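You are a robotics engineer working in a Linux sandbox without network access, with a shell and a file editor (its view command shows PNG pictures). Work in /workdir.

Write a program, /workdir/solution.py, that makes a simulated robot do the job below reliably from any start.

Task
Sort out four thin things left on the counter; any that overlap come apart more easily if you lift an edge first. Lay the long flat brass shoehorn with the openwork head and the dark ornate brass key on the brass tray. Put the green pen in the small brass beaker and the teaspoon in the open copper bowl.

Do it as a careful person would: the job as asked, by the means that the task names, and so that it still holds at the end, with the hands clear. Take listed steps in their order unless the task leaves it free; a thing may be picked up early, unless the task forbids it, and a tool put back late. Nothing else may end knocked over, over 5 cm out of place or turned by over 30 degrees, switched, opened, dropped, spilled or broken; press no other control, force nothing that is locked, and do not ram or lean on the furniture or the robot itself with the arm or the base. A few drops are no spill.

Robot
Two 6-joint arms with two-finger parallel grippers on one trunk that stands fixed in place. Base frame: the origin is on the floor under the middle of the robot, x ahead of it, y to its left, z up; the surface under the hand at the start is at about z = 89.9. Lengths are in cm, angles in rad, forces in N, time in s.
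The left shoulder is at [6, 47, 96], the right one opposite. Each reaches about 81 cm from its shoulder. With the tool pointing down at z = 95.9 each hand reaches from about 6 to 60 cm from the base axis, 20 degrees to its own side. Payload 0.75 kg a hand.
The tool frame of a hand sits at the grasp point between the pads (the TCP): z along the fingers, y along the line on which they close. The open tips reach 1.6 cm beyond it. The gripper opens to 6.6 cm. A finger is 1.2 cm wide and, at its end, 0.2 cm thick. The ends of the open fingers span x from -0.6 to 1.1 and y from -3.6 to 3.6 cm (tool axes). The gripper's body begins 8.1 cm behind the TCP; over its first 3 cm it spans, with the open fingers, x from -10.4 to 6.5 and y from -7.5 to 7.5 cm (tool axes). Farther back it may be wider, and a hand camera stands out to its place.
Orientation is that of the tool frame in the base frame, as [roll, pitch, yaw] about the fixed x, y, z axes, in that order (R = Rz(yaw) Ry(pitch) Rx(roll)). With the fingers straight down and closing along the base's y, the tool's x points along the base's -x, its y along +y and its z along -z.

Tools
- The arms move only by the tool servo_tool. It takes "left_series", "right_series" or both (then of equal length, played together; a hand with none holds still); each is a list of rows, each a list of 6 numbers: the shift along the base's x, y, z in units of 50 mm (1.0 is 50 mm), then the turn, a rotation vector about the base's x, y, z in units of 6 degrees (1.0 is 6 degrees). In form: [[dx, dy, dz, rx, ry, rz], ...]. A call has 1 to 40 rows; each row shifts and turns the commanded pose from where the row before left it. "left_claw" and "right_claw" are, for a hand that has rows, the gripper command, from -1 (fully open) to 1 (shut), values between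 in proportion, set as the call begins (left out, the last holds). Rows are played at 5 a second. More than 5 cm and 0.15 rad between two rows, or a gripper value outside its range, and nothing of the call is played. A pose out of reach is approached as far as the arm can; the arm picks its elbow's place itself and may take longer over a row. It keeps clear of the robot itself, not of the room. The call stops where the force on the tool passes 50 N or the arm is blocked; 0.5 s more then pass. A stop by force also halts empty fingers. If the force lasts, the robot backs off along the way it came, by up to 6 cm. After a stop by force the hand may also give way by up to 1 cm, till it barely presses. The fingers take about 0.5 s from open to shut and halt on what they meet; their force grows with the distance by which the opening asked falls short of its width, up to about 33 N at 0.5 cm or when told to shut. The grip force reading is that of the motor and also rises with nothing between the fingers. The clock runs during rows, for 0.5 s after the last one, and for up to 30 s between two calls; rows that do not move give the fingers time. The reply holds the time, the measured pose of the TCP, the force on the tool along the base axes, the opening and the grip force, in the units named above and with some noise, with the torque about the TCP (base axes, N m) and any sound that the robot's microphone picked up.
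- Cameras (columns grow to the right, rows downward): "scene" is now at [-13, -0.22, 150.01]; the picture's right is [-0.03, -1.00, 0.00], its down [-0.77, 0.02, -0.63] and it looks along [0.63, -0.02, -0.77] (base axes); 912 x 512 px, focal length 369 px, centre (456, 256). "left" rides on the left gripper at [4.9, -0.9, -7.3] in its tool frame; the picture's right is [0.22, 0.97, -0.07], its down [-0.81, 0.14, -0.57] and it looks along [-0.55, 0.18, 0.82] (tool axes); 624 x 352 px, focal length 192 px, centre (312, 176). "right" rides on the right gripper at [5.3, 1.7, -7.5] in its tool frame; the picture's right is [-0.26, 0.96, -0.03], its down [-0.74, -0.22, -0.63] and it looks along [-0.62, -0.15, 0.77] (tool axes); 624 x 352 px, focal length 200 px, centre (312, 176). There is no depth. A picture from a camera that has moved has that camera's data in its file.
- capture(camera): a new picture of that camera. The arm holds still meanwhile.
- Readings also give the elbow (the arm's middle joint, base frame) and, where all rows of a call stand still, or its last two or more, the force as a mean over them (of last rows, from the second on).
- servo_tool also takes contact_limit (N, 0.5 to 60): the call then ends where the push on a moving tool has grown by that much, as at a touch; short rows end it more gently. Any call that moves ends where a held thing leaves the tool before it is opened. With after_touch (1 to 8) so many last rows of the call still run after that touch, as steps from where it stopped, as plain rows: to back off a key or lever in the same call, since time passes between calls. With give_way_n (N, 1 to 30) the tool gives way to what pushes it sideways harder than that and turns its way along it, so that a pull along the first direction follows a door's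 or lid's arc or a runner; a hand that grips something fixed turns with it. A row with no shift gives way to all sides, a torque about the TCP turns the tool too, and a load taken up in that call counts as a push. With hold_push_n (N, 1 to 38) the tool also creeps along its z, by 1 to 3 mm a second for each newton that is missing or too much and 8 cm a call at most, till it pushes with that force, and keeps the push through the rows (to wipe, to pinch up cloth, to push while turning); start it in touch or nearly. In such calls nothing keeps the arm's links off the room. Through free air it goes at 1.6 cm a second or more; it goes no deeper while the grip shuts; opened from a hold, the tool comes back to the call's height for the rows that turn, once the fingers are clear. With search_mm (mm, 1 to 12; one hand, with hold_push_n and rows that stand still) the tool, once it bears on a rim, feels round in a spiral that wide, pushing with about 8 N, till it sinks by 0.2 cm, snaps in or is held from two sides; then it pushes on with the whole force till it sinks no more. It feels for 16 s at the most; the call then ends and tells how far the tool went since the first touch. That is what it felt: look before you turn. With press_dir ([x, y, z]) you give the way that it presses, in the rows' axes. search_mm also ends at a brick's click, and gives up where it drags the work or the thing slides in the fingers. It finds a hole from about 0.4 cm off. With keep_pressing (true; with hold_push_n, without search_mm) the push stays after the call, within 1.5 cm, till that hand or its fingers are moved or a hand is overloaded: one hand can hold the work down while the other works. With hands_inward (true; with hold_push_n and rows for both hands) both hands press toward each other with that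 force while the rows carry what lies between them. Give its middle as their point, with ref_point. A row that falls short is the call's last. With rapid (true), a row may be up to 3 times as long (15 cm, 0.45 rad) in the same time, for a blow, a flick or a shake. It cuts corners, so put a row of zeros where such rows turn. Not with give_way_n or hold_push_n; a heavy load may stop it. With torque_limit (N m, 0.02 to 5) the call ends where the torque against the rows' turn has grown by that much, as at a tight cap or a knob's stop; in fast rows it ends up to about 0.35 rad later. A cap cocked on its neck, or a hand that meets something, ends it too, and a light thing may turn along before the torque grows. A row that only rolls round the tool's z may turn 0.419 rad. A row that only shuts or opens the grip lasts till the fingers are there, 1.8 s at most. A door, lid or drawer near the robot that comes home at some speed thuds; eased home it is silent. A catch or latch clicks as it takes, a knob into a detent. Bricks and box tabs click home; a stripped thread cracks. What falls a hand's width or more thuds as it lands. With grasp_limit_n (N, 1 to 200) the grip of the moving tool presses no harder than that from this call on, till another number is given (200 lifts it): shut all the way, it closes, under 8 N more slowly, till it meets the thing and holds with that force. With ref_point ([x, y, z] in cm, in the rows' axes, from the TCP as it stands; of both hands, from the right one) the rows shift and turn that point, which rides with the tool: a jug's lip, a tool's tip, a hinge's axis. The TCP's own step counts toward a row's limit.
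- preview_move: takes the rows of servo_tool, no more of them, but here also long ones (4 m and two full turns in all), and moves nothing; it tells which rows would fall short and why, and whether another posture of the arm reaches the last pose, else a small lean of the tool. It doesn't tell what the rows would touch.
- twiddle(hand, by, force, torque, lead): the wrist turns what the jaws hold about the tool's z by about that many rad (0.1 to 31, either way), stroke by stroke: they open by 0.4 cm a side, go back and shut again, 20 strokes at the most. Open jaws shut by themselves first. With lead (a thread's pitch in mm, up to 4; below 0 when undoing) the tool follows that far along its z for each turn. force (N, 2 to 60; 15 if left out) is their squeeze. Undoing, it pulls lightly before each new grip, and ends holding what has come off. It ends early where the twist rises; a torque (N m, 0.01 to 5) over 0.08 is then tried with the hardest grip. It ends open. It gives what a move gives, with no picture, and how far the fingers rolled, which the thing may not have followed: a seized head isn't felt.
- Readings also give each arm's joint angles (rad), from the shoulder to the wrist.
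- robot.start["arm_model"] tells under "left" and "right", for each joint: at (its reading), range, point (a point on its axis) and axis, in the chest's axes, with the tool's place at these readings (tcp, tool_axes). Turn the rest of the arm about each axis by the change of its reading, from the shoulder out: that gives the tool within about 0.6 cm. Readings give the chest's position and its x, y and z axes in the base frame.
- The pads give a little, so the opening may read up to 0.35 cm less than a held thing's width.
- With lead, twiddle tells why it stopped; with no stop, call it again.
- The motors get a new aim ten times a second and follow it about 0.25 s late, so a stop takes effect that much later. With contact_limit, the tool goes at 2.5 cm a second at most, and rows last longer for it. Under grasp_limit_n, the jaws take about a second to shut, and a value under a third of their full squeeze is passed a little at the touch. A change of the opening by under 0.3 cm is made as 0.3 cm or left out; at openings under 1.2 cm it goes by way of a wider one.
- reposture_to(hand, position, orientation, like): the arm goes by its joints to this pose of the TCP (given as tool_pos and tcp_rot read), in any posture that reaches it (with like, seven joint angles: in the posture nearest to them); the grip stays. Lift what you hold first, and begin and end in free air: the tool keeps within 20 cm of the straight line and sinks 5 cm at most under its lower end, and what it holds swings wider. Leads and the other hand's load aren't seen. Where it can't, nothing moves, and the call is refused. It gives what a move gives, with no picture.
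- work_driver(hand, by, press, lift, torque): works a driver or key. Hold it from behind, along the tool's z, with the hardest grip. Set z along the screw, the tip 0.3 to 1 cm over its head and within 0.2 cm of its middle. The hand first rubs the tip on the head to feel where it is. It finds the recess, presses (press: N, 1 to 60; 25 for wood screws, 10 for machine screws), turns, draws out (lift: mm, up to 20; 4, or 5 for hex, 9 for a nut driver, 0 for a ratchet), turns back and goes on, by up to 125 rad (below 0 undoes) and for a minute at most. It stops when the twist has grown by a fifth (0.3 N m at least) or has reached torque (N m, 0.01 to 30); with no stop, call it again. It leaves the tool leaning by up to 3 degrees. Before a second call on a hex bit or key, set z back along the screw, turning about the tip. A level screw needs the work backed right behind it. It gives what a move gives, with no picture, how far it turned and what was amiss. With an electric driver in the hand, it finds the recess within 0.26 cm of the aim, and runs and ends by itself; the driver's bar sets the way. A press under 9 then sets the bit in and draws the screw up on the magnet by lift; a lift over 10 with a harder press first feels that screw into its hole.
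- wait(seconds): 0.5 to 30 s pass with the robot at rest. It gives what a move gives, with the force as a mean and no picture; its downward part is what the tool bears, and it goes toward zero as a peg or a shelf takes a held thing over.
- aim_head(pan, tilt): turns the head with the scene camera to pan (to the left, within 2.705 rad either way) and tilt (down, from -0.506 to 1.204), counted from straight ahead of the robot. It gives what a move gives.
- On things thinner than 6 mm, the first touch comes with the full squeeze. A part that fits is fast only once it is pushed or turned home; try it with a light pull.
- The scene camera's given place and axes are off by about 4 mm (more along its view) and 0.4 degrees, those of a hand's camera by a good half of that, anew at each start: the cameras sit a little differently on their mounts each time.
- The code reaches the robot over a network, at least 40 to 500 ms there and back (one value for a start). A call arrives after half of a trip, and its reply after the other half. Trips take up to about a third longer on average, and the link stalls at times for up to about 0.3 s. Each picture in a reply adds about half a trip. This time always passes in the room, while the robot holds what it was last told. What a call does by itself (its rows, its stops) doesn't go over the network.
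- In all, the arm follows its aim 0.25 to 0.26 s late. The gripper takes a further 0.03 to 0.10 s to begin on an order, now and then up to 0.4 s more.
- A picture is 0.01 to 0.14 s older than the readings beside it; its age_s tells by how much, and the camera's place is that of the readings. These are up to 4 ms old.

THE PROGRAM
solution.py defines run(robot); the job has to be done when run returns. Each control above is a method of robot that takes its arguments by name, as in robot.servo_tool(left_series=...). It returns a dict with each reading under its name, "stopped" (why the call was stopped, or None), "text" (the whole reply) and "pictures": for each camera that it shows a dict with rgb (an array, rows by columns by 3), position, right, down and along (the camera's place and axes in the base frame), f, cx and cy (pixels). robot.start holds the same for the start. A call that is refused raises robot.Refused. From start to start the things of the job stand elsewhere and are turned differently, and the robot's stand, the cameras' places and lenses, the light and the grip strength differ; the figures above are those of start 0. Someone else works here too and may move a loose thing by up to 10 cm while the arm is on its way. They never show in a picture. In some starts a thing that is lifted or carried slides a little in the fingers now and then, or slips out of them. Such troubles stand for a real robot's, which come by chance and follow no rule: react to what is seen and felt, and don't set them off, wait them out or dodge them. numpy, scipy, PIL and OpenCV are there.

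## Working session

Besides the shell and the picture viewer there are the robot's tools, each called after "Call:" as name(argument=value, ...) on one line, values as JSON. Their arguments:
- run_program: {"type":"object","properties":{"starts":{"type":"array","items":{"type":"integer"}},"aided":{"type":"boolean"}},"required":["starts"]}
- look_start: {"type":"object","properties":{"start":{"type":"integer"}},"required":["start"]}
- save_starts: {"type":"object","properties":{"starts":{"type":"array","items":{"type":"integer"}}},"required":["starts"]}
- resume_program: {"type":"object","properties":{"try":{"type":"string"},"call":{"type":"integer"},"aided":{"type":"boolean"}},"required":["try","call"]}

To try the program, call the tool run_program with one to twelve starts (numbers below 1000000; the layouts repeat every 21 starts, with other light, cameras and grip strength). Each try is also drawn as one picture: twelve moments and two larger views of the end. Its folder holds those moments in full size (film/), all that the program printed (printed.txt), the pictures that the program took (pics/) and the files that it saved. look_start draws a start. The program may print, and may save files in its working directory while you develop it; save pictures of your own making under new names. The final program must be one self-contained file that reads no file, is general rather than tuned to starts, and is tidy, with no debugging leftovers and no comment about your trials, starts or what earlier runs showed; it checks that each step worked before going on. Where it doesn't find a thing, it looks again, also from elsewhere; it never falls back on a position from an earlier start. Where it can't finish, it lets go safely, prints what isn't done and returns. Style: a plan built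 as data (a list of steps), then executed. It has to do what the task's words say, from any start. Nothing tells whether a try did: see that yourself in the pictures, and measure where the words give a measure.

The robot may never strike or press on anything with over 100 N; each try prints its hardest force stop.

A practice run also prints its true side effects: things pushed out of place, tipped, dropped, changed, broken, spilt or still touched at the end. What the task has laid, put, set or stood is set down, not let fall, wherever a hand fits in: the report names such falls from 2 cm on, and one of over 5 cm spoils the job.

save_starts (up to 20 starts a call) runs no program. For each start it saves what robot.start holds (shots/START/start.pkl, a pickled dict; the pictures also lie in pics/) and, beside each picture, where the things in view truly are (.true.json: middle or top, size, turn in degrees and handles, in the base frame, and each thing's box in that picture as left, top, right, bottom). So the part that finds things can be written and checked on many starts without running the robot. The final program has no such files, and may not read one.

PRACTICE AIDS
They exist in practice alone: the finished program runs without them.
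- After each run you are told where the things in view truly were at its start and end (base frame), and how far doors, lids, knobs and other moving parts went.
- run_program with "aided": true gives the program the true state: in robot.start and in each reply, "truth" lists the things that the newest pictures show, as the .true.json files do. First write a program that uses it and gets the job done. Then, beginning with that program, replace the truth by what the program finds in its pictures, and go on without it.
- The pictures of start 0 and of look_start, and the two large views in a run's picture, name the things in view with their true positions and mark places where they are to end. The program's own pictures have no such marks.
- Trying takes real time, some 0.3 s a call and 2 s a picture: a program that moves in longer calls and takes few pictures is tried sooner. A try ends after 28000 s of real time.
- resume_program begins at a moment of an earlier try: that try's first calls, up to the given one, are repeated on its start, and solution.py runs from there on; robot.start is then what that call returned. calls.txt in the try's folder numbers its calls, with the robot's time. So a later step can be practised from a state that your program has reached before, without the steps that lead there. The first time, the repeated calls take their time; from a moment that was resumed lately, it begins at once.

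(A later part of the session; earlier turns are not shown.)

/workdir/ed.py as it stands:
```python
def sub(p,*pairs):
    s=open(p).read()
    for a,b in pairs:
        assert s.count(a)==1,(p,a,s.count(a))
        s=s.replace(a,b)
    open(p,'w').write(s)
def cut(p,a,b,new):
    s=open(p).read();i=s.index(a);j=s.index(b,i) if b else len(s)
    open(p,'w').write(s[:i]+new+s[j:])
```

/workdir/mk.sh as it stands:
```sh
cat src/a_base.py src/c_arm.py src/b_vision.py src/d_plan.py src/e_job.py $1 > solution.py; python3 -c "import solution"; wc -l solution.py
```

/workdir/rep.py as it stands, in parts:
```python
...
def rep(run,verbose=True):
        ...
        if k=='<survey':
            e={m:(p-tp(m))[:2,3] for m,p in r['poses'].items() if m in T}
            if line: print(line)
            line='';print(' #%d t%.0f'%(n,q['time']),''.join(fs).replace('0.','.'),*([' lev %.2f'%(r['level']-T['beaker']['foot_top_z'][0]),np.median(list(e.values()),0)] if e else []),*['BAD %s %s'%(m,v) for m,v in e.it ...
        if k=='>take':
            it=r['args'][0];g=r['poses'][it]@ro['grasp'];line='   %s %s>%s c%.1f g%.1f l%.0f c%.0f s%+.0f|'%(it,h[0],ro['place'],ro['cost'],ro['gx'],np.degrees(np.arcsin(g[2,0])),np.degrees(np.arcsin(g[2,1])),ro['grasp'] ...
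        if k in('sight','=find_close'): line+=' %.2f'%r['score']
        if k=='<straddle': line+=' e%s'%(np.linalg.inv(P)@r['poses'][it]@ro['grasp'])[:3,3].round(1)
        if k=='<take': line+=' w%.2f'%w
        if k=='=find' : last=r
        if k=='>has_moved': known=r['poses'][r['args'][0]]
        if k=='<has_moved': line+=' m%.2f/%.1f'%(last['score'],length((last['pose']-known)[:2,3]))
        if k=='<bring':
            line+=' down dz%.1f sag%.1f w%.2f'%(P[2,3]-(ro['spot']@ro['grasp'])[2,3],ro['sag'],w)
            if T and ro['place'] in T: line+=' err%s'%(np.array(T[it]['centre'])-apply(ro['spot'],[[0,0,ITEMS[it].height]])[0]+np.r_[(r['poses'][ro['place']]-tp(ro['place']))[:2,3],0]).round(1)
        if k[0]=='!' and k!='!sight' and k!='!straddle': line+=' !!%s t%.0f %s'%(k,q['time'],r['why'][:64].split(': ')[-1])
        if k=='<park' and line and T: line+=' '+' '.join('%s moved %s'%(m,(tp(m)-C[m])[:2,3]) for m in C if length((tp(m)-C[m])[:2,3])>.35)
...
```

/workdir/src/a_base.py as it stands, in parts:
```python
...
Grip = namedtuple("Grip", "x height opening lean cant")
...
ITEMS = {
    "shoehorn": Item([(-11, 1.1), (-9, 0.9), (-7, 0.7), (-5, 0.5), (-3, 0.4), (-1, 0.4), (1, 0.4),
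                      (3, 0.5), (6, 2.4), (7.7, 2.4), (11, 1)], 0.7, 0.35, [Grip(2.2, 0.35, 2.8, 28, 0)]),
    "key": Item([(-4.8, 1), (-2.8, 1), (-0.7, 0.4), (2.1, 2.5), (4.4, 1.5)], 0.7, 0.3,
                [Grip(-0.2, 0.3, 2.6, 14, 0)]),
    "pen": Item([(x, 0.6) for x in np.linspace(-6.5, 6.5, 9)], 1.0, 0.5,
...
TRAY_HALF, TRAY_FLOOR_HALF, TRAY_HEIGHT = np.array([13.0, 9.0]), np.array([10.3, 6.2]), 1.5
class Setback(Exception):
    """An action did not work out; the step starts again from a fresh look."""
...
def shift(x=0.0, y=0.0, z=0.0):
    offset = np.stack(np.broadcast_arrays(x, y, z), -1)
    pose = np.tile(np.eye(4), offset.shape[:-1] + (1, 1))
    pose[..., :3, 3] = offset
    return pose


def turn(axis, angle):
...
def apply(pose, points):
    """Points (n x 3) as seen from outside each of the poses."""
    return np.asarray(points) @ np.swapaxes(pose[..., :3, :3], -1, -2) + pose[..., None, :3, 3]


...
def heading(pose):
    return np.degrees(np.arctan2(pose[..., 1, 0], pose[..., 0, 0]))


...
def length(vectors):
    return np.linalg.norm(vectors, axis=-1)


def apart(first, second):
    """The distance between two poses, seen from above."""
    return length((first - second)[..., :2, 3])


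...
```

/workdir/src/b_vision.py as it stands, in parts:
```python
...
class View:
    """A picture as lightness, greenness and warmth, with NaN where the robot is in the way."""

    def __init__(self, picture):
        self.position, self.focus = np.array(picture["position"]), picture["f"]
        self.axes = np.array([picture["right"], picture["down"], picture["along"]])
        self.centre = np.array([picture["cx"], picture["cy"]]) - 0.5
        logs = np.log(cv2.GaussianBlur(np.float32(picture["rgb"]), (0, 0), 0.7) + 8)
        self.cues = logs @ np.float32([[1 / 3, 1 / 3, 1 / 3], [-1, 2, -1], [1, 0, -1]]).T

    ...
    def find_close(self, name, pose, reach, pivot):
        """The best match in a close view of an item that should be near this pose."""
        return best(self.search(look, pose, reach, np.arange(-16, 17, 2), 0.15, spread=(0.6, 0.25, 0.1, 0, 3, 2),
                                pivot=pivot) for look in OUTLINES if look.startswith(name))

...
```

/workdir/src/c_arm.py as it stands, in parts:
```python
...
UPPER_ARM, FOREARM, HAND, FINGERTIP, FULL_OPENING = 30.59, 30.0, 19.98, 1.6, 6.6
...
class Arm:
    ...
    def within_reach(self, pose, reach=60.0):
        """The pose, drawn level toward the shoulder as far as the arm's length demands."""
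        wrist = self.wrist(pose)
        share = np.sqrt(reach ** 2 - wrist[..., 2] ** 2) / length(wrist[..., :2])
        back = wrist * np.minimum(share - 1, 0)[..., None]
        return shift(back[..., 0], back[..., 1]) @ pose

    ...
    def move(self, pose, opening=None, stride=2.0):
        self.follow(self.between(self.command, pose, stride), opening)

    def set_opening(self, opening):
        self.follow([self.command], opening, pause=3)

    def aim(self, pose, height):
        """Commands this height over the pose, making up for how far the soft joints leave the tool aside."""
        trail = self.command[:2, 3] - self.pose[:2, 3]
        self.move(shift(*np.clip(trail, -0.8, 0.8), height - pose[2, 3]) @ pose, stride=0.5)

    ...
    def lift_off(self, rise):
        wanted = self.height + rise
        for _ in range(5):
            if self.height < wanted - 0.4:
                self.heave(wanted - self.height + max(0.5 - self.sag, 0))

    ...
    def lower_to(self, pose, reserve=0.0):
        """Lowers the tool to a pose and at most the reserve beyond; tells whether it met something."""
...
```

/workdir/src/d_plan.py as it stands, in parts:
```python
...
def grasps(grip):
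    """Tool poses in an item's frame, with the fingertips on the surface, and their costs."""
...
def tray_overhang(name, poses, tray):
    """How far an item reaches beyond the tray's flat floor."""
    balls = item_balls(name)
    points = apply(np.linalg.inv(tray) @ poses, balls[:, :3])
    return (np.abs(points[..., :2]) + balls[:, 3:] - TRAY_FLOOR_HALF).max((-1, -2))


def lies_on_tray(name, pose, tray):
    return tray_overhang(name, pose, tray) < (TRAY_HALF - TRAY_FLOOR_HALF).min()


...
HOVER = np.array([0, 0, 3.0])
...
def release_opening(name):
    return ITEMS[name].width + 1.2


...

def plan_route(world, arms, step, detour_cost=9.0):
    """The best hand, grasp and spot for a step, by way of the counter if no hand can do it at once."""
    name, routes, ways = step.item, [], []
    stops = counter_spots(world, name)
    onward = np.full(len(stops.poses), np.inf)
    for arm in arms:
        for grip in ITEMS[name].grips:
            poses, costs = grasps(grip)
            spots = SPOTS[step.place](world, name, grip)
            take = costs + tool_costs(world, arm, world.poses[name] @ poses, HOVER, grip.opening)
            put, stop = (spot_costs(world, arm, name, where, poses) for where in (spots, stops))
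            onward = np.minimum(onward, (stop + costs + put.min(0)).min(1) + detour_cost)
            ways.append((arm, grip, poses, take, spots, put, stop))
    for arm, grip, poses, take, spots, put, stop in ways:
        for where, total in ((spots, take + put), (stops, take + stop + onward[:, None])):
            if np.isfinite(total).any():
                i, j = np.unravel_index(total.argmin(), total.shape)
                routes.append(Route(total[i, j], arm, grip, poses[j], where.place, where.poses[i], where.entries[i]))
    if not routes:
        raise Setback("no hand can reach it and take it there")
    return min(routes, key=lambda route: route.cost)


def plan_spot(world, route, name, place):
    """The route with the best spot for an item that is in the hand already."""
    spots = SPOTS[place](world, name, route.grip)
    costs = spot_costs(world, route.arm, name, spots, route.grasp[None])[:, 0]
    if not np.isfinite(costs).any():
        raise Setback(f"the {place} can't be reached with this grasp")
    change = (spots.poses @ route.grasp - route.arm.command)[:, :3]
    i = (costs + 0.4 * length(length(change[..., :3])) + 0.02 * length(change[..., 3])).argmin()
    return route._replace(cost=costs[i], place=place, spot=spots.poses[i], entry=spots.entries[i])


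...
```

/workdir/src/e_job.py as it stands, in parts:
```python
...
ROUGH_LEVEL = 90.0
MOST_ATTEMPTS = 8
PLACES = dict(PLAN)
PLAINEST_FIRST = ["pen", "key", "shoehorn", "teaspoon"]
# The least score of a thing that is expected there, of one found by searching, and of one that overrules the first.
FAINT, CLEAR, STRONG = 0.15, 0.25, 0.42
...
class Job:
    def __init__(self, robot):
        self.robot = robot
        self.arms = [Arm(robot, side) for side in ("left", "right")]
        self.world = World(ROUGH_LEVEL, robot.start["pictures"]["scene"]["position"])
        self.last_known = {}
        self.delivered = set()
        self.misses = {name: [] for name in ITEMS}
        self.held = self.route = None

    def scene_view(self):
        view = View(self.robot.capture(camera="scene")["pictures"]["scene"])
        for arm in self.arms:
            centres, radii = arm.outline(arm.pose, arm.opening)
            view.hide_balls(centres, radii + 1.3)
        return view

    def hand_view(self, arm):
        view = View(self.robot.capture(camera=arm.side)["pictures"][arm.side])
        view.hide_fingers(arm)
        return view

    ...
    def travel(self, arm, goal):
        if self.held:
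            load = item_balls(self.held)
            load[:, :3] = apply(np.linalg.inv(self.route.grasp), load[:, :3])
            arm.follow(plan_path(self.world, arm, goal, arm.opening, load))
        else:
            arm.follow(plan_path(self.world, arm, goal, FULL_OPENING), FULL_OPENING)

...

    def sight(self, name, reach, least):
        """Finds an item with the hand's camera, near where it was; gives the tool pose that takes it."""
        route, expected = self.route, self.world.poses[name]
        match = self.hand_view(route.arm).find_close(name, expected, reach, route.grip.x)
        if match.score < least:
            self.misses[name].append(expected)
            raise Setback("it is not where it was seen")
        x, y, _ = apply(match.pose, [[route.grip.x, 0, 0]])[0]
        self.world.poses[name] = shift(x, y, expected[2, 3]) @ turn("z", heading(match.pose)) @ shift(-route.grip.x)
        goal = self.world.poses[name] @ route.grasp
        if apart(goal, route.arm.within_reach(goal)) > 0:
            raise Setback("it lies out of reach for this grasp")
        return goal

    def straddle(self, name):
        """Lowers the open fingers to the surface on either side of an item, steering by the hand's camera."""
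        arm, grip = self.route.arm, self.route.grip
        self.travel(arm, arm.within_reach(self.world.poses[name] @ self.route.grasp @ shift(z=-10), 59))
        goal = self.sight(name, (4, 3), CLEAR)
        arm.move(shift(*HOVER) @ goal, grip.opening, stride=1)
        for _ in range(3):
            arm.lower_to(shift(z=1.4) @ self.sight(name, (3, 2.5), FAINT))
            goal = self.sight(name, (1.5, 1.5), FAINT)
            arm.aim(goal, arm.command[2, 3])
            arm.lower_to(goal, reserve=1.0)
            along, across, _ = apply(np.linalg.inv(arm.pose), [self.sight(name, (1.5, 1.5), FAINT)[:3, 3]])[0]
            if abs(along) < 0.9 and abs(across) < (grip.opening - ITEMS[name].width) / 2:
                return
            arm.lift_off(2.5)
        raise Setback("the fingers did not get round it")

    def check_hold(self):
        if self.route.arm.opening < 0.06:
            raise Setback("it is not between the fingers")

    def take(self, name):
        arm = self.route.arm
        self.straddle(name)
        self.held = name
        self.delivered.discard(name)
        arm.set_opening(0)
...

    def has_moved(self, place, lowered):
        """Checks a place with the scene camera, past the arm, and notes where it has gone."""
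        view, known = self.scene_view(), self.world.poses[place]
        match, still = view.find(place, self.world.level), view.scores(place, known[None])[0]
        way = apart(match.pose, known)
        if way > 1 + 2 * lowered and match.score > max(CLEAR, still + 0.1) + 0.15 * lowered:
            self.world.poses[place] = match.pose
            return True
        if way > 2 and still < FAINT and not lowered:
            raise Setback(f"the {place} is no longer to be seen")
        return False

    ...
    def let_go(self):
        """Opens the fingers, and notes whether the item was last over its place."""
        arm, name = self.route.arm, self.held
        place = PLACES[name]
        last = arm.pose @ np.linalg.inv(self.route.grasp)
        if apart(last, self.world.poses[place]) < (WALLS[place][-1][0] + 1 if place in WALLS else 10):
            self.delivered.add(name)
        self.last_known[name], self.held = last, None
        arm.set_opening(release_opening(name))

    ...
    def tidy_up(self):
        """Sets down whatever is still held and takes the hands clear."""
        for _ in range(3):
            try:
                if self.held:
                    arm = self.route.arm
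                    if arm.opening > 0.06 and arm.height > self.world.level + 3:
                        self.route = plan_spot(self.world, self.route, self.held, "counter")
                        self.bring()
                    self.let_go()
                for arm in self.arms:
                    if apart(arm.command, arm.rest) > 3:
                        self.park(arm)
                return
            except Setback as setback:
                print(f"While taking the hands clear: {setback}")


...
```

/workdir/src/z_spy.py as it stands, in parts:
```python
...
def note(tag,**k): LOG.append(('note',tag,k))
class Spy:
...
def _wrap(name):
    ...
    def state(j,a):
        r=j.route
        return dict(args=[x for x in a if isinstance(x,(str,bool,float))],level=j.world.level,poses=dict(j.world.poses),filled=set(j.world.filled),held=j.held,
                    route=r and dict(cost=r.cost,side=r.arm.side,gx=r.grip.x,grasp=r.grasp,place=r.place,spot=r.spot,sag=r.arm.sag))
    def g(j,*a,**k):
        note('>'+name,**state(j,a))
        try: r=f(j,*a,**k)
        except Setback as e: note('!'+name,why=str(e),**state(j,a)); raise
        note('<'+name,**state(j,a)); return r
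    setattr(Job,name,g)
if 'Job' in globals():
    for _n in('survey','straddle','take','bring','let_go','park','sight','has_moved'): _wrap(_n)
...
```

View /workdir/tmp/z.png

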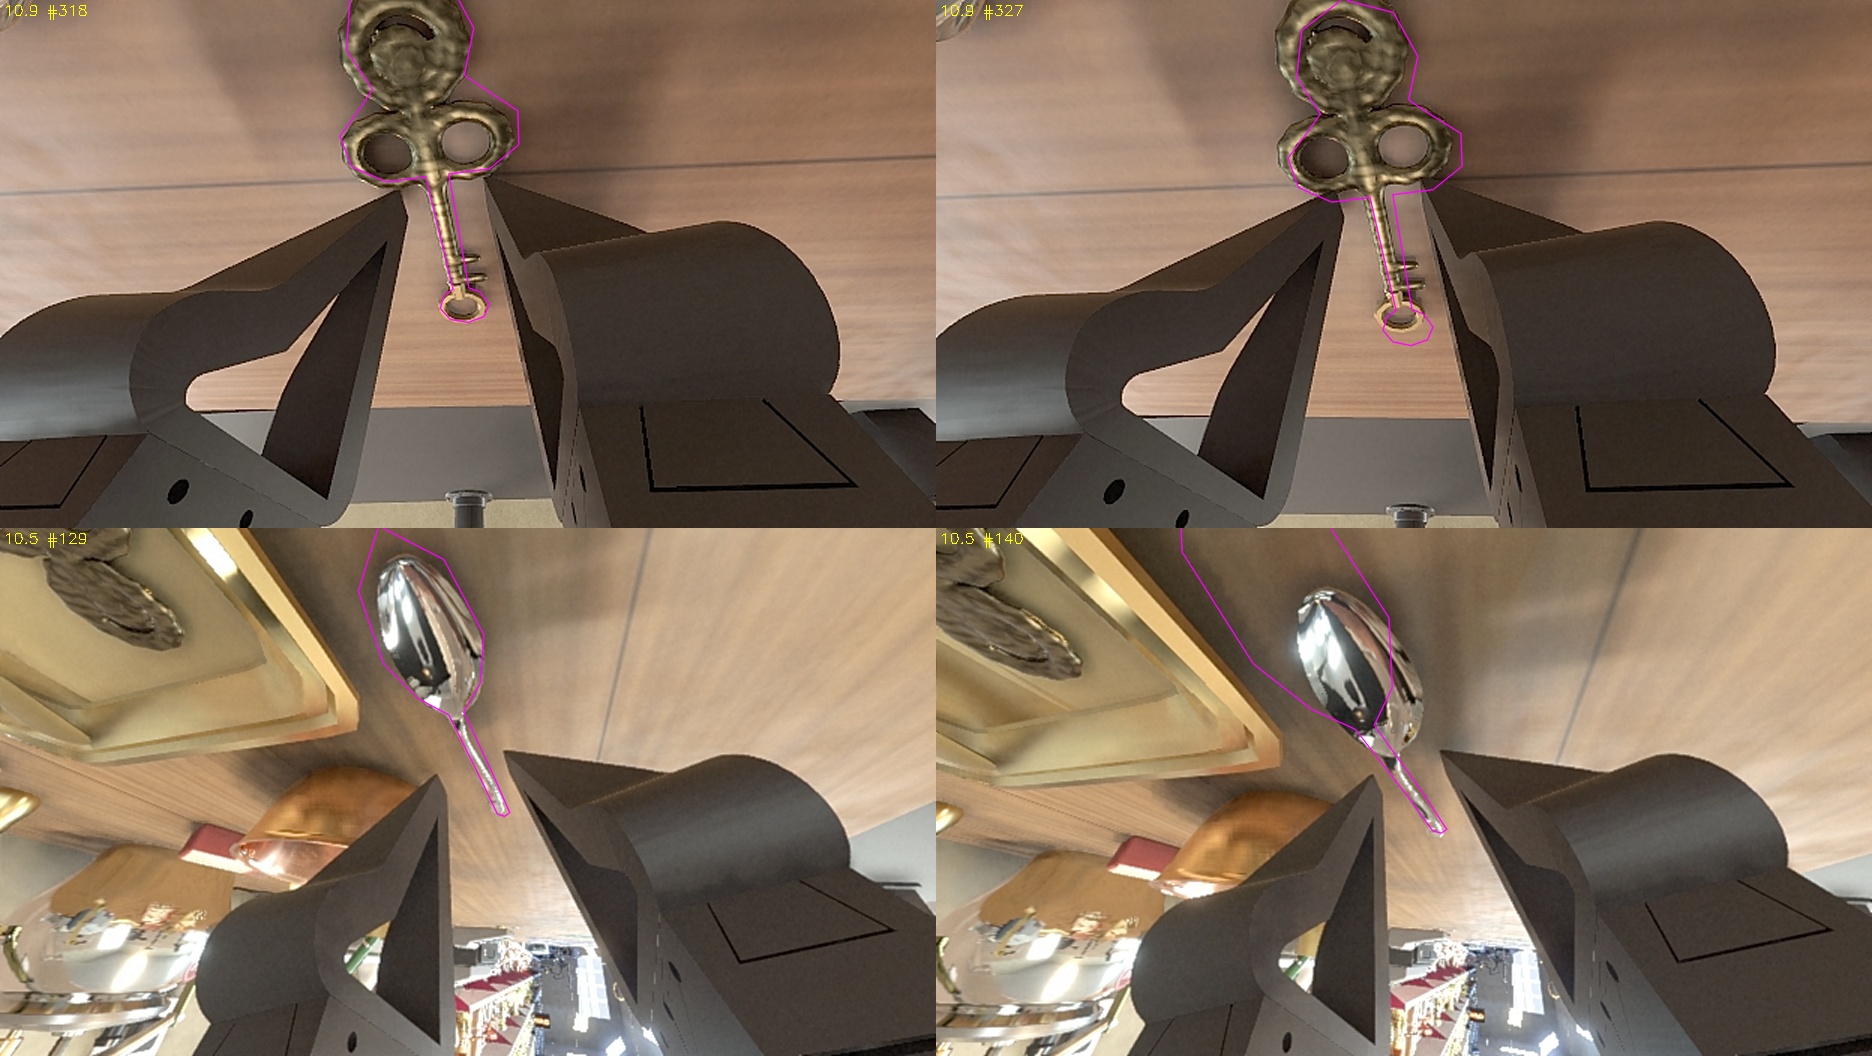

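```bash
cd /workdir && cat > tmp/e1.py <<'E'
import sys;sys.path.insert(0,'.')
from ed import *
sub('src/a_base.py',("[Grip(-0.2, 0.3, 2.6, 14, 0)]","[Grip(-0.5, 0.3, 2.6, 14, 0)]"))
sub('src/b_vision.py',
('''    def __init__(self, picture):
        self.position, self.focus = np.array(picture["position"]), picture["f"]''','''    def __init__(self, picture, offset=0.0):
        self.position, self.focus = np.add(picture["position"], offset), picture["f"]'''))
sub('src/d_plan.py',
('''    return tray_overhang(name, pose, tray) < (TRAY_HALF - TRAY_FLOOR_HALF).min()''','''    return tray_overhang(name, pose, tray) < (TRAY_HALF - TRAY_FLOOR_HALF).min() + 0.7'''),
('''def plan_route(world, arms, step, detour_cost=9.0):
    """The best hand, grasp and spot for a step, by way of the counter if no hand can do it at once."""''',
'''def plan_route(world, arms, step, failed, detour_cost=9.0):
    """The best hand, grasp and spot for a step, by way of the counter if no hand can do it at once.

    Grasps like the failed ones cost more.
    """'''),
('''            poses, costs = grasps(grip)
            spots''','''            poses, costs = grasps(grip)
            costs = costs + sum(2 * np.exp(-length(length(poses - grasp)) ** 2) for grasp in failed)
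            spots'''))
sub('src/e_job.py',
('''        self.last_known = {}
''','''        self.scene_offset = np.zeros(3)
        self.last_known = {}
'''),
('''        self.misses = {name: [] for name in ITEMS}
''','''        self.misses = {name: [] for name in ITEMS}
        self.failed_grasps = {name: [] for name in ITEMS}
'''),
('''View(self.robot.capture(camera="scene")["pictures"]["scene"])''','''View(self.robot.capture(camera="scene")["pictures"]["scene"], self.scene_offset)'''))
cut('src/e_job.py','    def sight(','    def has_moved(','''    def sight(self, name, reach, least):
        """Finds an item with the hand's camera, near where it was; gives the tool pose that takes it."""
        route, expected = self.route, self.world.poses[name]
        expected = shift(z=min(route.arm.height - (expected @ route.grasp)[2, 3], 0)) @ expected
        match = self.hand_view(route.arm).find_close(name, expected, reach, route.grip.x)
        if match.score < least:
            self.misses[name].append(expected)
            raise Setback("it is not where it was seen")
        x, y, _ = apply(match.pose, [[route.grip.x, 0, 0]])[0]
        self.world.poses[name] = shift(x, y, expected[2, 3]) @ turn("z", heading(match.pose)) @ shift(-route.grip.x)
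        goal = self.world.poses[name] @ route.grasp
        if apart(goal, route.arm.within_reach(goal)) > 0:
            raise Setback("it lies out of reach for this grasp")
        return goal

    def straddle(self, name):
        """Lowers the open fingers to the surface on either side of an item, steering by the hand's camera."""
        arm, grip = self.route.arm, self.route.grip
        goal = self.sight(name, (4, 3), CLEAR)
        arm.move(arm.within_reach(shift(*HOVER) @ goal), grip.opening, stride=1)
        for _ in range(3):
            arm.lower_to(shift(z=1.6) @ self.sight(name, (3, 2.5), FAINT))
            goal = self.sight(name, (1.5, 1.5), FAINT)
            if arm.height > goal[2, 3] + 0.8 or apart(goal, arm.pose) < 0.8:
                arm.aim(goal, arm.command[2, 3])
                arm.lower_to(goal, reserve=1.0)
                goal = self.sight(name, (1.5, 1.5), FAINT)
                along, across, _ = apply(np.linalg.inv(arm.pose), [goal[:3, 3]])[0]
                if abs(along) < 0.8 and abs(across) < (grip.opening - ITEMS[name].width) / 2:
                    return
            arm.lift_off(2.5)
        self.failed_grasps[name].append(self.route.grasp)
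        raise Setback("the fingers did not get round it")

    def calibrate(self, name, seen):
        """Shifts what the scene camera has found so that its match of an item agrees with the hand's."""
        poses = self.world.poses
        error = ((poses[name] - seen.pose) @ [self.route.grip.x, 0, 0, 1])[:3] * [1, 1, 0]
        if seen.score > CLEAR and length(self.scene_offset + error) < 3:
            self.scene_offset += error
            poses.update({other: shift(*error) @ poses[other] for other in poses.keys() - {name}})

    def check_hold(self):
        opening = self.route.arm.opening
        if not EMPTY < opening < ITEMS[self.held].width + 0.6:
            self.failed_grasps[self.held].append(self.route.grasp)
            raise Setback("it sits badly in the fingers" if opening > EMPTY else "it is not between the fingers")

    def take(self, name):
        arm, pose = self.route.arm, self.world.poses[name]
        self.travel(arm, arm.within_reach(pose @ self.route.grasp @ shift(z=-10), 59))
        seen = self.scene_view().find_close(name, pose, (4, 3), self.route.grip.x)
        self.straddle(name)
        self.calibrate(name, seen)
        self.route = plan_spot(self.world, self.route, name, self.route.place)
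        self.held = name
        self.delivered.discard(name)
        arm.set_opening(0)
        self.check_hold()
        arm.lift_off(3)
        self.check_hold()

''')
sub('src/e_job.py',
('''MOST_ATTEMPTS = 8
''','''MOST_ATTEMPTS = 8
EMPTY = 0.06  # the opening of jaws that have shut on nothing
'''),
('''arm.set_opening(release_opening(name))''','''arm.set_opening(min(max(release_opening(name), arm.opening + 0.8), FULL_OPENING))'''),
('''if arm.opening > 0.06 and''','''if arm.opening > EMPTY and'''))
sub('src/d_plan.py',
('''    change = (spots.poses @ route.grasp - route.arm.command)[:, :3]
''','''    change = (spots.poses - route.spot)[:, :3]
'''),
('''"""The route with the best spot for an item that is in the hand already."""''','''"""The route with the best spot for its grasp, rather one like the spot that it has."""'''))
sub('src/z_spy.py',
("""        note('<'+name,**state(j,a)); return r""","""        note('<'+name,**state(j,a))
        if name in('has_moved','take'): j.robot.capture(camera=j.route.arm.side)
        return r"""),
("held=j.held,","held=j.held,off=j.scene_offset.copy(),"))
sub('rep.py',("if k=='<take': line+=' w%.2f'%w","if k=='<take': line+=' w%.2f off%s'%(w,r.get('off',np.zeros(3))[:2].round(1))"))
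E
python3 tmp/e1.py && sh mk.sh src/z_spy.py
```

```text
1048 solution.py
```

Call:
run_program(starts=[9,5,3,4,6,10,13,14], aided=true)

```text
start 9: the program ran to its end; ended at 42 s after 26 calls; force stops 0; side effects: none; picture: runs/011_start9/film.png
truly, at the start (base frame, cm): brass big key middle [43.6, -6.5, 89.3], turned -95.0 degrees; tarnished brass tray middle [62.1, -10.0, 89.8], turned -95.0 degrees; teaspoon middle [51.5, 6.4, 89.7], turned -95.0 degrees; copper weighing bowl middle [59.1, 13.4, 91.5], turned -79.0 degrees; brass shoehorn middle [45.1, 5.7, 89.3], turned -15.0 degrees; pen middle [36.6, 25.5, 89.5], turned 82.0 degrees; brass beaker middle [65.8, 23.7, 92.8], turned -153.0 degrees; steel teapot lid middle [60.7, -64.1, 100.3], turned 25.0 degrees; mug middle [62.9, -49.2, 93.8], turned 105.0 degrees; steel teapot middle [60.7, -64.1, 94.5], turned 25.0 degrees; top right unit drawer middle [49.0, -56.1, 76.9], slid to 0.0 (shut 0.0, open 47.5)
truly, at the end (base frame, cm): brass big key middle [43.6, -6.5, 89.3], turned -95.0 degrees; tarnished brass tray middle [62.1, -10.0, 89.8], turned -95.0 degrees; teaspoon middle [51.5, 6.4, 89.7], turned -95.0 degrees; copper weighing bowl middle [59.1, 13.4, 91.5], turned -79.0 degrees; brass shoehorn middle [45.1, 5.7, 89.3], turned -15.0 degrees; pen middle [36.6, 25.5, 89.5], turned 82.0 degrees; brass beaker middle [65.8, 23.7, 92.8], turned -153.0 degrees; steel teapot lid middle [60.7, -64.1, 100.3], turned 25.0 degrees; mug middle [62.9, -49.2, 93.8], turned 105.0 degrees; steel teapot middle [60.7, -64.1, 94.5], turned 25.0 degrees; top right unit drawer middle [49.0, -56.1, 76.9], slid to 0.0 (shut 0.0, open 47.5); counter samovar tap key middle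 [52.6, -84.5, 104.6], turned to 0.0 degrees (shut 0.0, open 90.0); guarantee card middle [62.7, -27.6, 89.1], turned -5.0 degrees
truly, parts that move: top right unit drawer slides from 0 (shut) to 475 (open) mm: 0 at the start, 0 to 0 on the way, 0 at the end; counter samovar tap key turns from 0 (shut) to 90 (open) degrees: 0 at the start, 0 to 0 on the way, 0 at the end; left stock cupboard door turns from 0 (shut) to 108 (open) degrees: 0 at the start, 0 to 0 on the way, 0 at the end
Traceback (most recent call last):
  File "solution.py", line 1046, in run
    try: _run(Spy(robot))
         ~~~~^^^^^^^^^^^^
  File "solution.py", line 994, in run
    job.carry_out(step)
    ~~~~~~~~~~~~~^^^^^^
  File "solution.py", line 960, in carry_out
    self.route = plan_route(self.world, self.arms, step)
                 ~~~~~~~~~~^^^^^^^^^^^^^^^^^^^^^^^^^^^^^
TypeError: plan_route() missing 1 required positional argument: 'failed'

start 5: the program ran to its end; ended at 37 s after 20 calls; force stops 0; side effects: none; picture: runs/011_start5/film.png
truly, at the start (base frame, cm): brass big key middle [46.0, -18.8, 91.2], turned -86.0 degrees; tarnished brass tray middle [64.8, -19.5, 91.7], turned -86.0 degrees; teaspoon middle [51.7, -4.9, 91.6], turned -86.0 degrees; copper weighing bowl middle [59.7, 1.1, 93.4], turned -80.0 degrees; brass shoehorn middle [45.6, -6.5, 91.2], turned -6.0 degrees; pen middle [40.7, 9.4, 91.4], turned 53.0 degrees; brass beaker middle [62.7, 13.2, 94.7], turned -13.0 degrees; coin middle [52.2, 68.3, 91.0], turned 94.0 degrees; gift card middle [33.2, 80.5, 91.0], turned -6.0 degrees; coin middle [56.2, 69.1, 91.0], turned 94.0 degrees
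truly, at the end (base frame, cm): brass big key middle [46.0, -18.8, 91.2], turned -86.0 degrees; tarnished brass tray middle [64.8, -19.5, 91.7], turned -86.0 degrees; teaspoon middle [51.7, -4.9, 91.6], turned -86.0 degrees; copper weighing bowl middle [59.7, 1.1, 93.4], turned -80.0 degrees; brass shoehorn middle [45.6, -6.5, 91.2], turned -6.0 degrees; pen middle [40.7, 9.4, 91.4], turned 53.0 degrees; brass beaker middle [62.7, 13.2, 94.7], turned -13.0 degrees; coin middle [52.2, 68.3, 91.0], turned 94.0 degrees; gift card middle [33.2, 80.5, 91.0], turned -6.0 degrees; coin middle [56.2, 69.1, 91.0], turned 94.0 degrees; card reader enter key middle [54.8, 73.4, 93.4], slid to -0.0 (shut 0.0, open 0.2); card reader cancel key middle [54.1, 76.6, 93.4], slid to -0.0 (shut 0.0, open 0.2); card reader five key middle [57.6, 75.7, 94.0], slid to -0.0 (shut 0.0, open 0.2)
truly, parts that move: card reader enter key slides from 0 (shut) to 2 (open) mm: -0 at the start, -0 to -0 on the way, -0 at the end; card reader cancel key slides from 0 (shut) to 2 (open) mm: -0 at the start, -0 to -0 on the way, -0 at the end; card reader five key slides from 0 (shut) to 2 (open) mm: -0 at the start, -0 to -0 on the way, -0 at the end; right stock cupboard door turns from 0 (shut) to 108 (open) degrees: 0 at the start, 0 to 0 on the way, 0 at the end
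Traceback (most recent call last):
  File "solution.py", line 1046, in run
    try: _run(Spy(robot))
         ~~~~^^^^^^^^^^^^
  File "solution.py", line 994, in run
    job.carry_out(step)
    ~~~~~~~~~~~~~^^^^^^
  File "solution.py", line 960, in carry_out
    self.route = plan_route(self.world, self.arms, step)
                 ~~~~~~~~~~^^^^^^^^^^^^^^^^^^^^^^^^^^^^^
TypeError: plan_route() missing 1 required positional argument: 'failed'

start 3: the program ran to its end; ended at 42 s after 23 calls; force stops 0; side effects: none; picture: runs/011_start3/film.png
truly, at the start (base frame, cm): brass big key middle [41.5, -16.3, 90.5], turned -91.0 degrees; tarnished brass tray middle [59.7, -17.6, 91.0], turned -95.0 degrees; teaspoon middle [48.5, -2.9, 90.9], turned -91.0 degrees; copper weighing bowl middle [60.2, 2.9, 92.7], turned -29.0 degrees; brass shoehorn middle [42.2, -4.0, 90.5], turned -11.0 degrees; pen middle [33.6, 2.2, 90.7], turned -119.0 degrees; brass beaker middle [50.4, 19.3, 94.0], turned -9.0 degrees; coin middle [55.8, 69.9, 90.3], turned -91.0 degrees
truly, at the end (base frame, cm): brass big key middle [41.5, -16.3, 90.5], turned -91.0 degrees; tarnished brass tray middle [59.7, -17.6, 91.0], turned -95.0 degrees; teaspoon middle [48.5, -2.9, 90.9], turned -91.0 degrees; copper weighing bowl middle [60.2, 2.9, 92.7], turned -29.0 degrees; brass shoehorn middle [42.2, -4.0, 90.5], turned -11.0 degrees; pen middle [33.6, 2.2, 90.7], turned -119.0 degrees; brass beaker middle [50.4, 19.3, 94.0], turned -9.0 degrees; mug middle [63.4, -57.7, 95.0], turned 109.0 degrees; guarantee card middle [61.8, -36.2, 90.3], turned -1.0 degrees; coin middle [55.8, 69.9, 90.3], turned -91.0 degrees; steel teapot lid middle [62.2, -72.7, 101.5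], turned 29.0 degrees; gift card middle [38.0, 83.8, 90.3], turned -11.0 degrees; coin middle [59.8, 70.4, 90.3], turned -91.0 degrees; top right unit drawer middle [50.0, -65.5, 78.1], slid to 0.0 (shut 0.0, open 47.5)
truly, parts that move: right stock cupboard door turns from 0 (shut) to 108 (open) degrees: 0 at the start, 0 to 0 on the way, 0 at the end; top right unit drawer slides from 0 (shut) to 475 (open) mm: 0 at the start, 0 to 0 on the way, 0 at the end
Traceback (most recent call last):
  File "solution.py", line 1046, in run
    try: _run(Spy(robot))
         ~~~~^^^^^^^^^^^^
  File "solution.py", line 994, in run
    job.carry_out(step)
    ~~~~~~~~~~~~~^^^^^^
  File "solution.py", line 960, in carry_out
    self.route = plan_route(self.world, self.arms, step)
                 ~~~~~~~~~~^^^^^^^^^^^^^^^^^^^^^^^^^^^^^
TypeError: plan_route() missing 1 required positional argument: 'failed'

start 4: the program ran to its end; ended at 40 s after 22 calls; force stops 0; side effects: none; picture: runs/011_start4/film.png
truly, at the start (base frame, cm): brass big key middle [42.9, -20.0, 90.5], turned -89.0 degrees; tarnished brass tray middle [61.6, -21.5, 91.0], turned -89.0 degrees; teaspoon middle [49.3, -6.3, 91.0], turned -89.0 degrees; copper weighing bowl middle [59.2, 4.2, 92.7], turned 7.0 degrees; brass shoehorn middle [43.1, -7.7, 90.5], turned -9.0 degrees; pen middle [28.9, 0.7, 90.7], turned -83.0 degrees; brass beaker middle [54.0, 28.2, 94.0], turned 165.0 degrees
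truly, at the end (base frame, cm): brass big key middle [42.9, -20.0, 90.5], turned -89.0 degrees; tarnished brass tray middle [61.6, -21.5, 91.0], turned -89.0 degrees; teaspoon middle [49.3, -6.3, 91.0], turned -89.0 degrees; copper weighing bowl middle [59.2, 4.2, 92.7], turned 7.0 degrees; brass shoehorn middle [43.1, -7.7, 90.5], turned -9.0 degrees; pen middle [28.9, 0.7, 90.7], turned -83.0 degrees; brass beaker middle [54.0, 28.2, 94.0], turned 165.0 degrees; coin middle [53.5, 66.8, 90.4], turned -89.0 degrees; gift card middle [35.2, 79.9, 90.3], turned -9.0 degrees; coin middle [57.5, 67.4, 90.4], turned -89.0 degrees; guarantee card middle [64.0, -39.0, 90.4], turned 1.0 degrees; mug middle [66.5, -60.4, 95.0], turned 111.0 degrees
truly, parts that move: shop scale tare button slides from 0 (shut) to 2 (open) mm: -0 at the start, -0 to -0 on the way, -0 at the end; left stock cupboard door turns from 0 (shut) to 108 (open) degrees: 0 at the start, 0 to 0 on the way, 0 at the end
Traceback (most recent call last):
  File "solution.py", line 1046, in run
    try: _run(Spy(robot))
         ~~~~^^^^^^^^^^^^
  File "solution.py", line 994, in run
    job.carry_out(step)
    ~~~~~~~~~~~~~^^^^^^
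  File "solution.py", line 960, in carry_out
    self.route = plan_route(self.world, self.arms, step)
                 ~~~~~~~~~~^^^^^^^^^^^^^^^^^^^^^^^^^^^^^
TypeError: plan_route() missing 1 required positional argument: 'failed'

start 6: the program ran to its end; ended at 44 s after 23 calls; force stops 0; side effects: none; picture: runs/011_start6/film.png
truly, at the start (base frame, cm): brass big key middle [44.9, -18.5, 90.4], turned -86.0 degrees; tarnished brass tray middle [62.6, -17.8, 90.9], turned -97.0 degrees; teaspoon middle [50.6, -4.5, 90.9], turned -86.0 degrees; copper weighing bowl middle [60.1, 5.8, 92.7], turned -133.0 degrees; brass shoehorn middle [44.5, -6.2, 90.5], turned -6.0 degrees; pen middle [33.5, 20.5, 90.7], turned 128.0 degrees; brass beaker middle [56.1, 18.8, 93.9], turned 72.0 degrees
truly, at the end (base frame, cm): brass big key middle [44.9, -18.5, 90.4], turned -86.0 degrees; tarnished brass tray middle [62.6, -17.8, 90.9], turned -97.0 degrees; teaspoon middle [50.6, -4.5, 90.9], turned -86.0 degrees; copper weighing bowl middle [60.1, 5.8, 92.7], turned -133.0 degrees; brass shoehorn middle [44.5, -6.2, 90.5], turned -6.0 degrees; pen middle [33.5, 20.5, 90.7], turned 128.0 degrees; brass beaker middle [56.1, 18.8, 93.9], turned 72.0 degrees; coin middle [50.9, 68.7, 90.3], turned -86.0 degrees; gift card middle [31.9, 80.8, 90.2], turned -6.0 degrees
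truly, parts that move: left stock cupboard door turns from 0 (shut) to 108 (open) degrees: 0 at the start, 0 to 0 on the way, 0 at the end
Traceback (most recent call last):
  File "solution.py", line 1046, in run
    try: _run(Spy(robot))
         ~~~~^^^^^^^^^^^^
  File "solution.py", line 994, in run
    job.carry_out(step)
    ~~~~~~~~~~~~~^^^^^^
  File "solution.py", line 960, in carry_out
    self.route = plan_route(self.world, self.arms, step)
                 ~~~~~~~~~~^^^^^^^^^^^^^^^^^^^^^^^^^^^^^
TypeError: plan_route() missing 1 required positional argument: 'failed'

start 10: the program ran to its end; ended at 44 s after 22 calls; force stops 0; side effects: none; picture: runs/011_start10/film.png
truly, at the start (base frame, cm): brass big key middle [38.2, -15.1, 90.4], turned -91.0 degrees; tarnished brass tray middle [56.8, -17.5, 90.9], turned -91.0 degrees; teaspoon middle [45.2, -1.7, 90.8], turned -91.0 degrees; copper weighing bowl middle [57.3, 3.4, 92.6], turned 59.0 degrees; brass shoehorn middle [38.9, -2.8, 90.4], turned -11.0 degrees; pen middle [33.7, 25.6, 90.6], turned -140.0 degrees; brass beaker middle [57.3, 25.2, 93.9], turned 54.0 degrees
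truly, at the end (base frame, cm): brass big key middle [38.2, -15.1, 90.4], turned -91.0 degrees; tarnished brass tray middle [56.8, -17.5, 90.9], turned -91.0 degrees; teaspoon middle [45.2, -1.7, 90.8], turned -91.0 degrees; copper weighing bowl middle [57.3, 3.4, 92.6], turned 59.0 degrees; brass shoehorn middle [38.9, -2.8, 90.4], turned -11.0 degrees; pen middle [33.7, 25.6, 90.6], turned -140.0 degrees; brass beaker middle [57.3, 25.2, 93.9], turned 54.0 degrees; mug middle [60.1, -56.5, 94.9], turned 109.0 degrees; guarantee card middle [58.5, -35.0, 90.3], turned -1.0 degrees; steel teapot lid middle [58.8, -71.5, 101.4], turned 29.0 degrees; coin middle [52.6, 71.1, 90.2], turned -91.0 degrees; steel teapot middle [58.7, -71.5, 95.6], turned 29.0 degrees; top right unit drawer middle [46.6, -64.3, 78.0], slid to 0.0 (shut 0.0, open 47.5); card reader enter key middle [55.6, 75.9, 92.6], slid to -0.0 (shut 0.0, open 0.2); gift card middle [34.9, 85.0, 90.2], turned -11.0 degrees
truly, parts that move: top right unit drawer slides from 0 (shut) to 475 (open) mm: 0 at the start, 0 to 0 on the way, 0 at the end; card reader enter key slides from 0 (shut) to 2 (open) mm: -0 at the start, -0 to -0 on the way, -0 at the end
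Traceback (most recent call last):
  File "solution.py", line 1046, in run
    try: _run(Spy(robot))
         ~~~~^^^^^^^^^^^^
  File "solution.py", line 994, in run
    job.carry_out(step)
    ~~~~~~~~~~~~~^^^^^^
  File "solution.py", line 960, in carry_out
    self.route = plan_route(self.world, self.arms, step)
                 ~~~~~~~~~~^^^^^^^^^^^^^^^^^^^^^^^^^^^^^
TypeError: plan_route() missing 1 required positional argument: 'failed'

start 13: the program ran to its end; ended at 43 s after 23 calls; force stops 0; side effects: none; picture: runs/011_start13/film.png
truly, at the start (base frame, cm): brass big key middle [41.1, -13.5, 90.2], turned -89.0 degrees; tarnished brass tray middle [59.2, -15.7, 90.7], turned -95.0 degrees; teaspoon middle [47.7, 0.0, 90.6], turned -89.0 degrees; copper weighing bowl middle [59.5, 10.7, 92.4], turned -102.0 degrees; brass shoehorn middle [41.4, -1.2, 90.2], turned -9.0 degrees; pen middle [38.8, 17.6, 90.4], turned 100.0 degrees; brass beaker middle [62.8, 21.2, 93.7], turned -174.0 degrees
truly, at the end (base frame, cm): brass big key middle [41.1, -13.5, 90.2], turned -89.0 degrees; tarnished brass tray middle [59.2, -15.7, 90.7], turned -95.0 degrees; teaspoon middle [47.7, 0.0, 90.6], turned -89.0 degrees; copper weighing bowl middle [59.5, 10.7, 92.4], turned -102.0 degrees; brass shoehorn middle [41.4, -1.2, 90.2], turned -9.0 degrees; pen middle [38.8, 17.6, 90.4], turned 100.0 degrees; brass beaker middle [62.8, 21.2, 93.7], turned -174.0 degrees; mug middle [64.3, -54.2, 94.7], turned 111.0 degrees; coin middle [52.7, 73.1, 90.0], turned -89.0 degrees; steel teapot lid middle [63.5, -69.3, 101.2], turned 31.0 degrees; guarantee card middle [62.0, -32.8, 90.0], turned 1.0 degrees; top right unit drawer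 middle [51.1, -62.4, 77.8], slid to 0.0 (shut 0.0, open 47.5); steel teapot middle [63.5, -69.3, 95.4], turned 31.0 degrees
truly, parts that move: top right unit drawer slides from 0 (shut) to 475 (open) mm: 0 at the start, 0 to 0 on the way, 0 at the end
Traceback (most recent call last):
  File "solution.py", line 1046, in run
    try: _run(Spy(robot))
         ~~~~^^^^^^^^^^^^
  File "solution.py", line 994, in run
    job.carry_out(step)
    ~~~~~~~~~~~~~^^^^^^
  File "solution.py", line 960, in carry_out
    self.route = plan_route(self.world, self.arms, step)
                 ~~~~~~~~~~^^^^^^^^^^^^^^^^^^^^^^^^^^^^^
TypeError: plan_route() missing 1 required positional argument: 'failed'

start 14: the program ran to its end; ended at 45 s after 23 calls; force stops 0; side effects: none; picture: runs/011_start14/film.png
truly, at the start (base frame, cm): brass big key middle [42.0, -18.8, 90.1], turned -88.0 degrees; tarnished brass tray middle [60.8, -20.3, 90.6], turned -88.0 degrees; teaspoon middle [48.4, -5.1, 90.5], turned -88.0 degrees; copper weighing bowl middle [60.5, 5.1, 92.3], turned 61.0 degrees; brass shoehorn middle [42.2, -6.5, 90.1], turned -8.0 degrees; pen middle [33.5, 12.5, 90.3], turned -162.0 degrees; brass beaker middle [53.5, 25.5, 93.6], turned 43.0 degrees
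truly, at the end (base frame, cm): brass big key middle [42.0, -18.8, 90.1], turned -88.0 degrees; tarnished brass tray middle [60.8, -20.3, 90.6], turned -88.0 degrees; teaspoon middle [48.4, -5.1, 90.5], turned -88.0 degrees; copper weighing bowl middle [60.5, 5.1, 92.3], turned 61.0 degrees; brass shoehorn middle [42.2, -6.5, 90.1], turned -8.0 degrees; pen middle [33.5, 12.5, 90.3], turned -162.0 degrees; brass beaker middle [53.5, 25.5, 93.6], turned 43.0 degrees; coin middle [52.3, 68.0, 89.9], turned -88.0 degrees; coin middle [56.3, 68.6, 89.9], turned -88.0 degrees; gift card middle [33.9, 81.0, 89.9], turned -8.0 degrees; card reader enter key middle [55.1, 72.9, 92.3], slid to -0.0 (shut 0.0, open 0.2); guarantee card middle [63.3, -37.7, 90.0], turned 2.0 degrees; mug middle [65.9, -59.2, 94.6], turned 112.0 degrees; card reader cancel key middle [54.6, 76.2, 92.3], slid to -0.0 (shut 0.0, open 0.2)
truly, parts that move: card reader enter key slides from 0 (shut) to 2 (open) mm: -0 at the start, -0 to -0 on the way, -0 at the end; card reader cancel key slides from 0 (shut) to 2 (open) mm: -0 at the start, -0 to -0 on the way, -0 at the end; right stock cupboard door turns from 0 (shut) to 108 (open) degrees: 0 at the start, 0 to 0 on the way, 0 at the end
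Traceback (most recent call last):
  File "solution.py", line 1046, in run
    try: _run(Spy(robot))
         ~~~~^^^^^^^^^^^^
  File "solution.py", line 994, in run
    job.carry_out(step)
    ~~~~~~~~~~~~~^^^^^^
  File "solution.py", line 960, in carry_out
    self.route = plan_route(self.world, self.arms, step)
                 ~~~~~~~~~~^^^^^^^^^^^^^^^^^^^^^^^^^^^^^
TypeError: plan_route() missing 1 required positional argument: 'failed'
```

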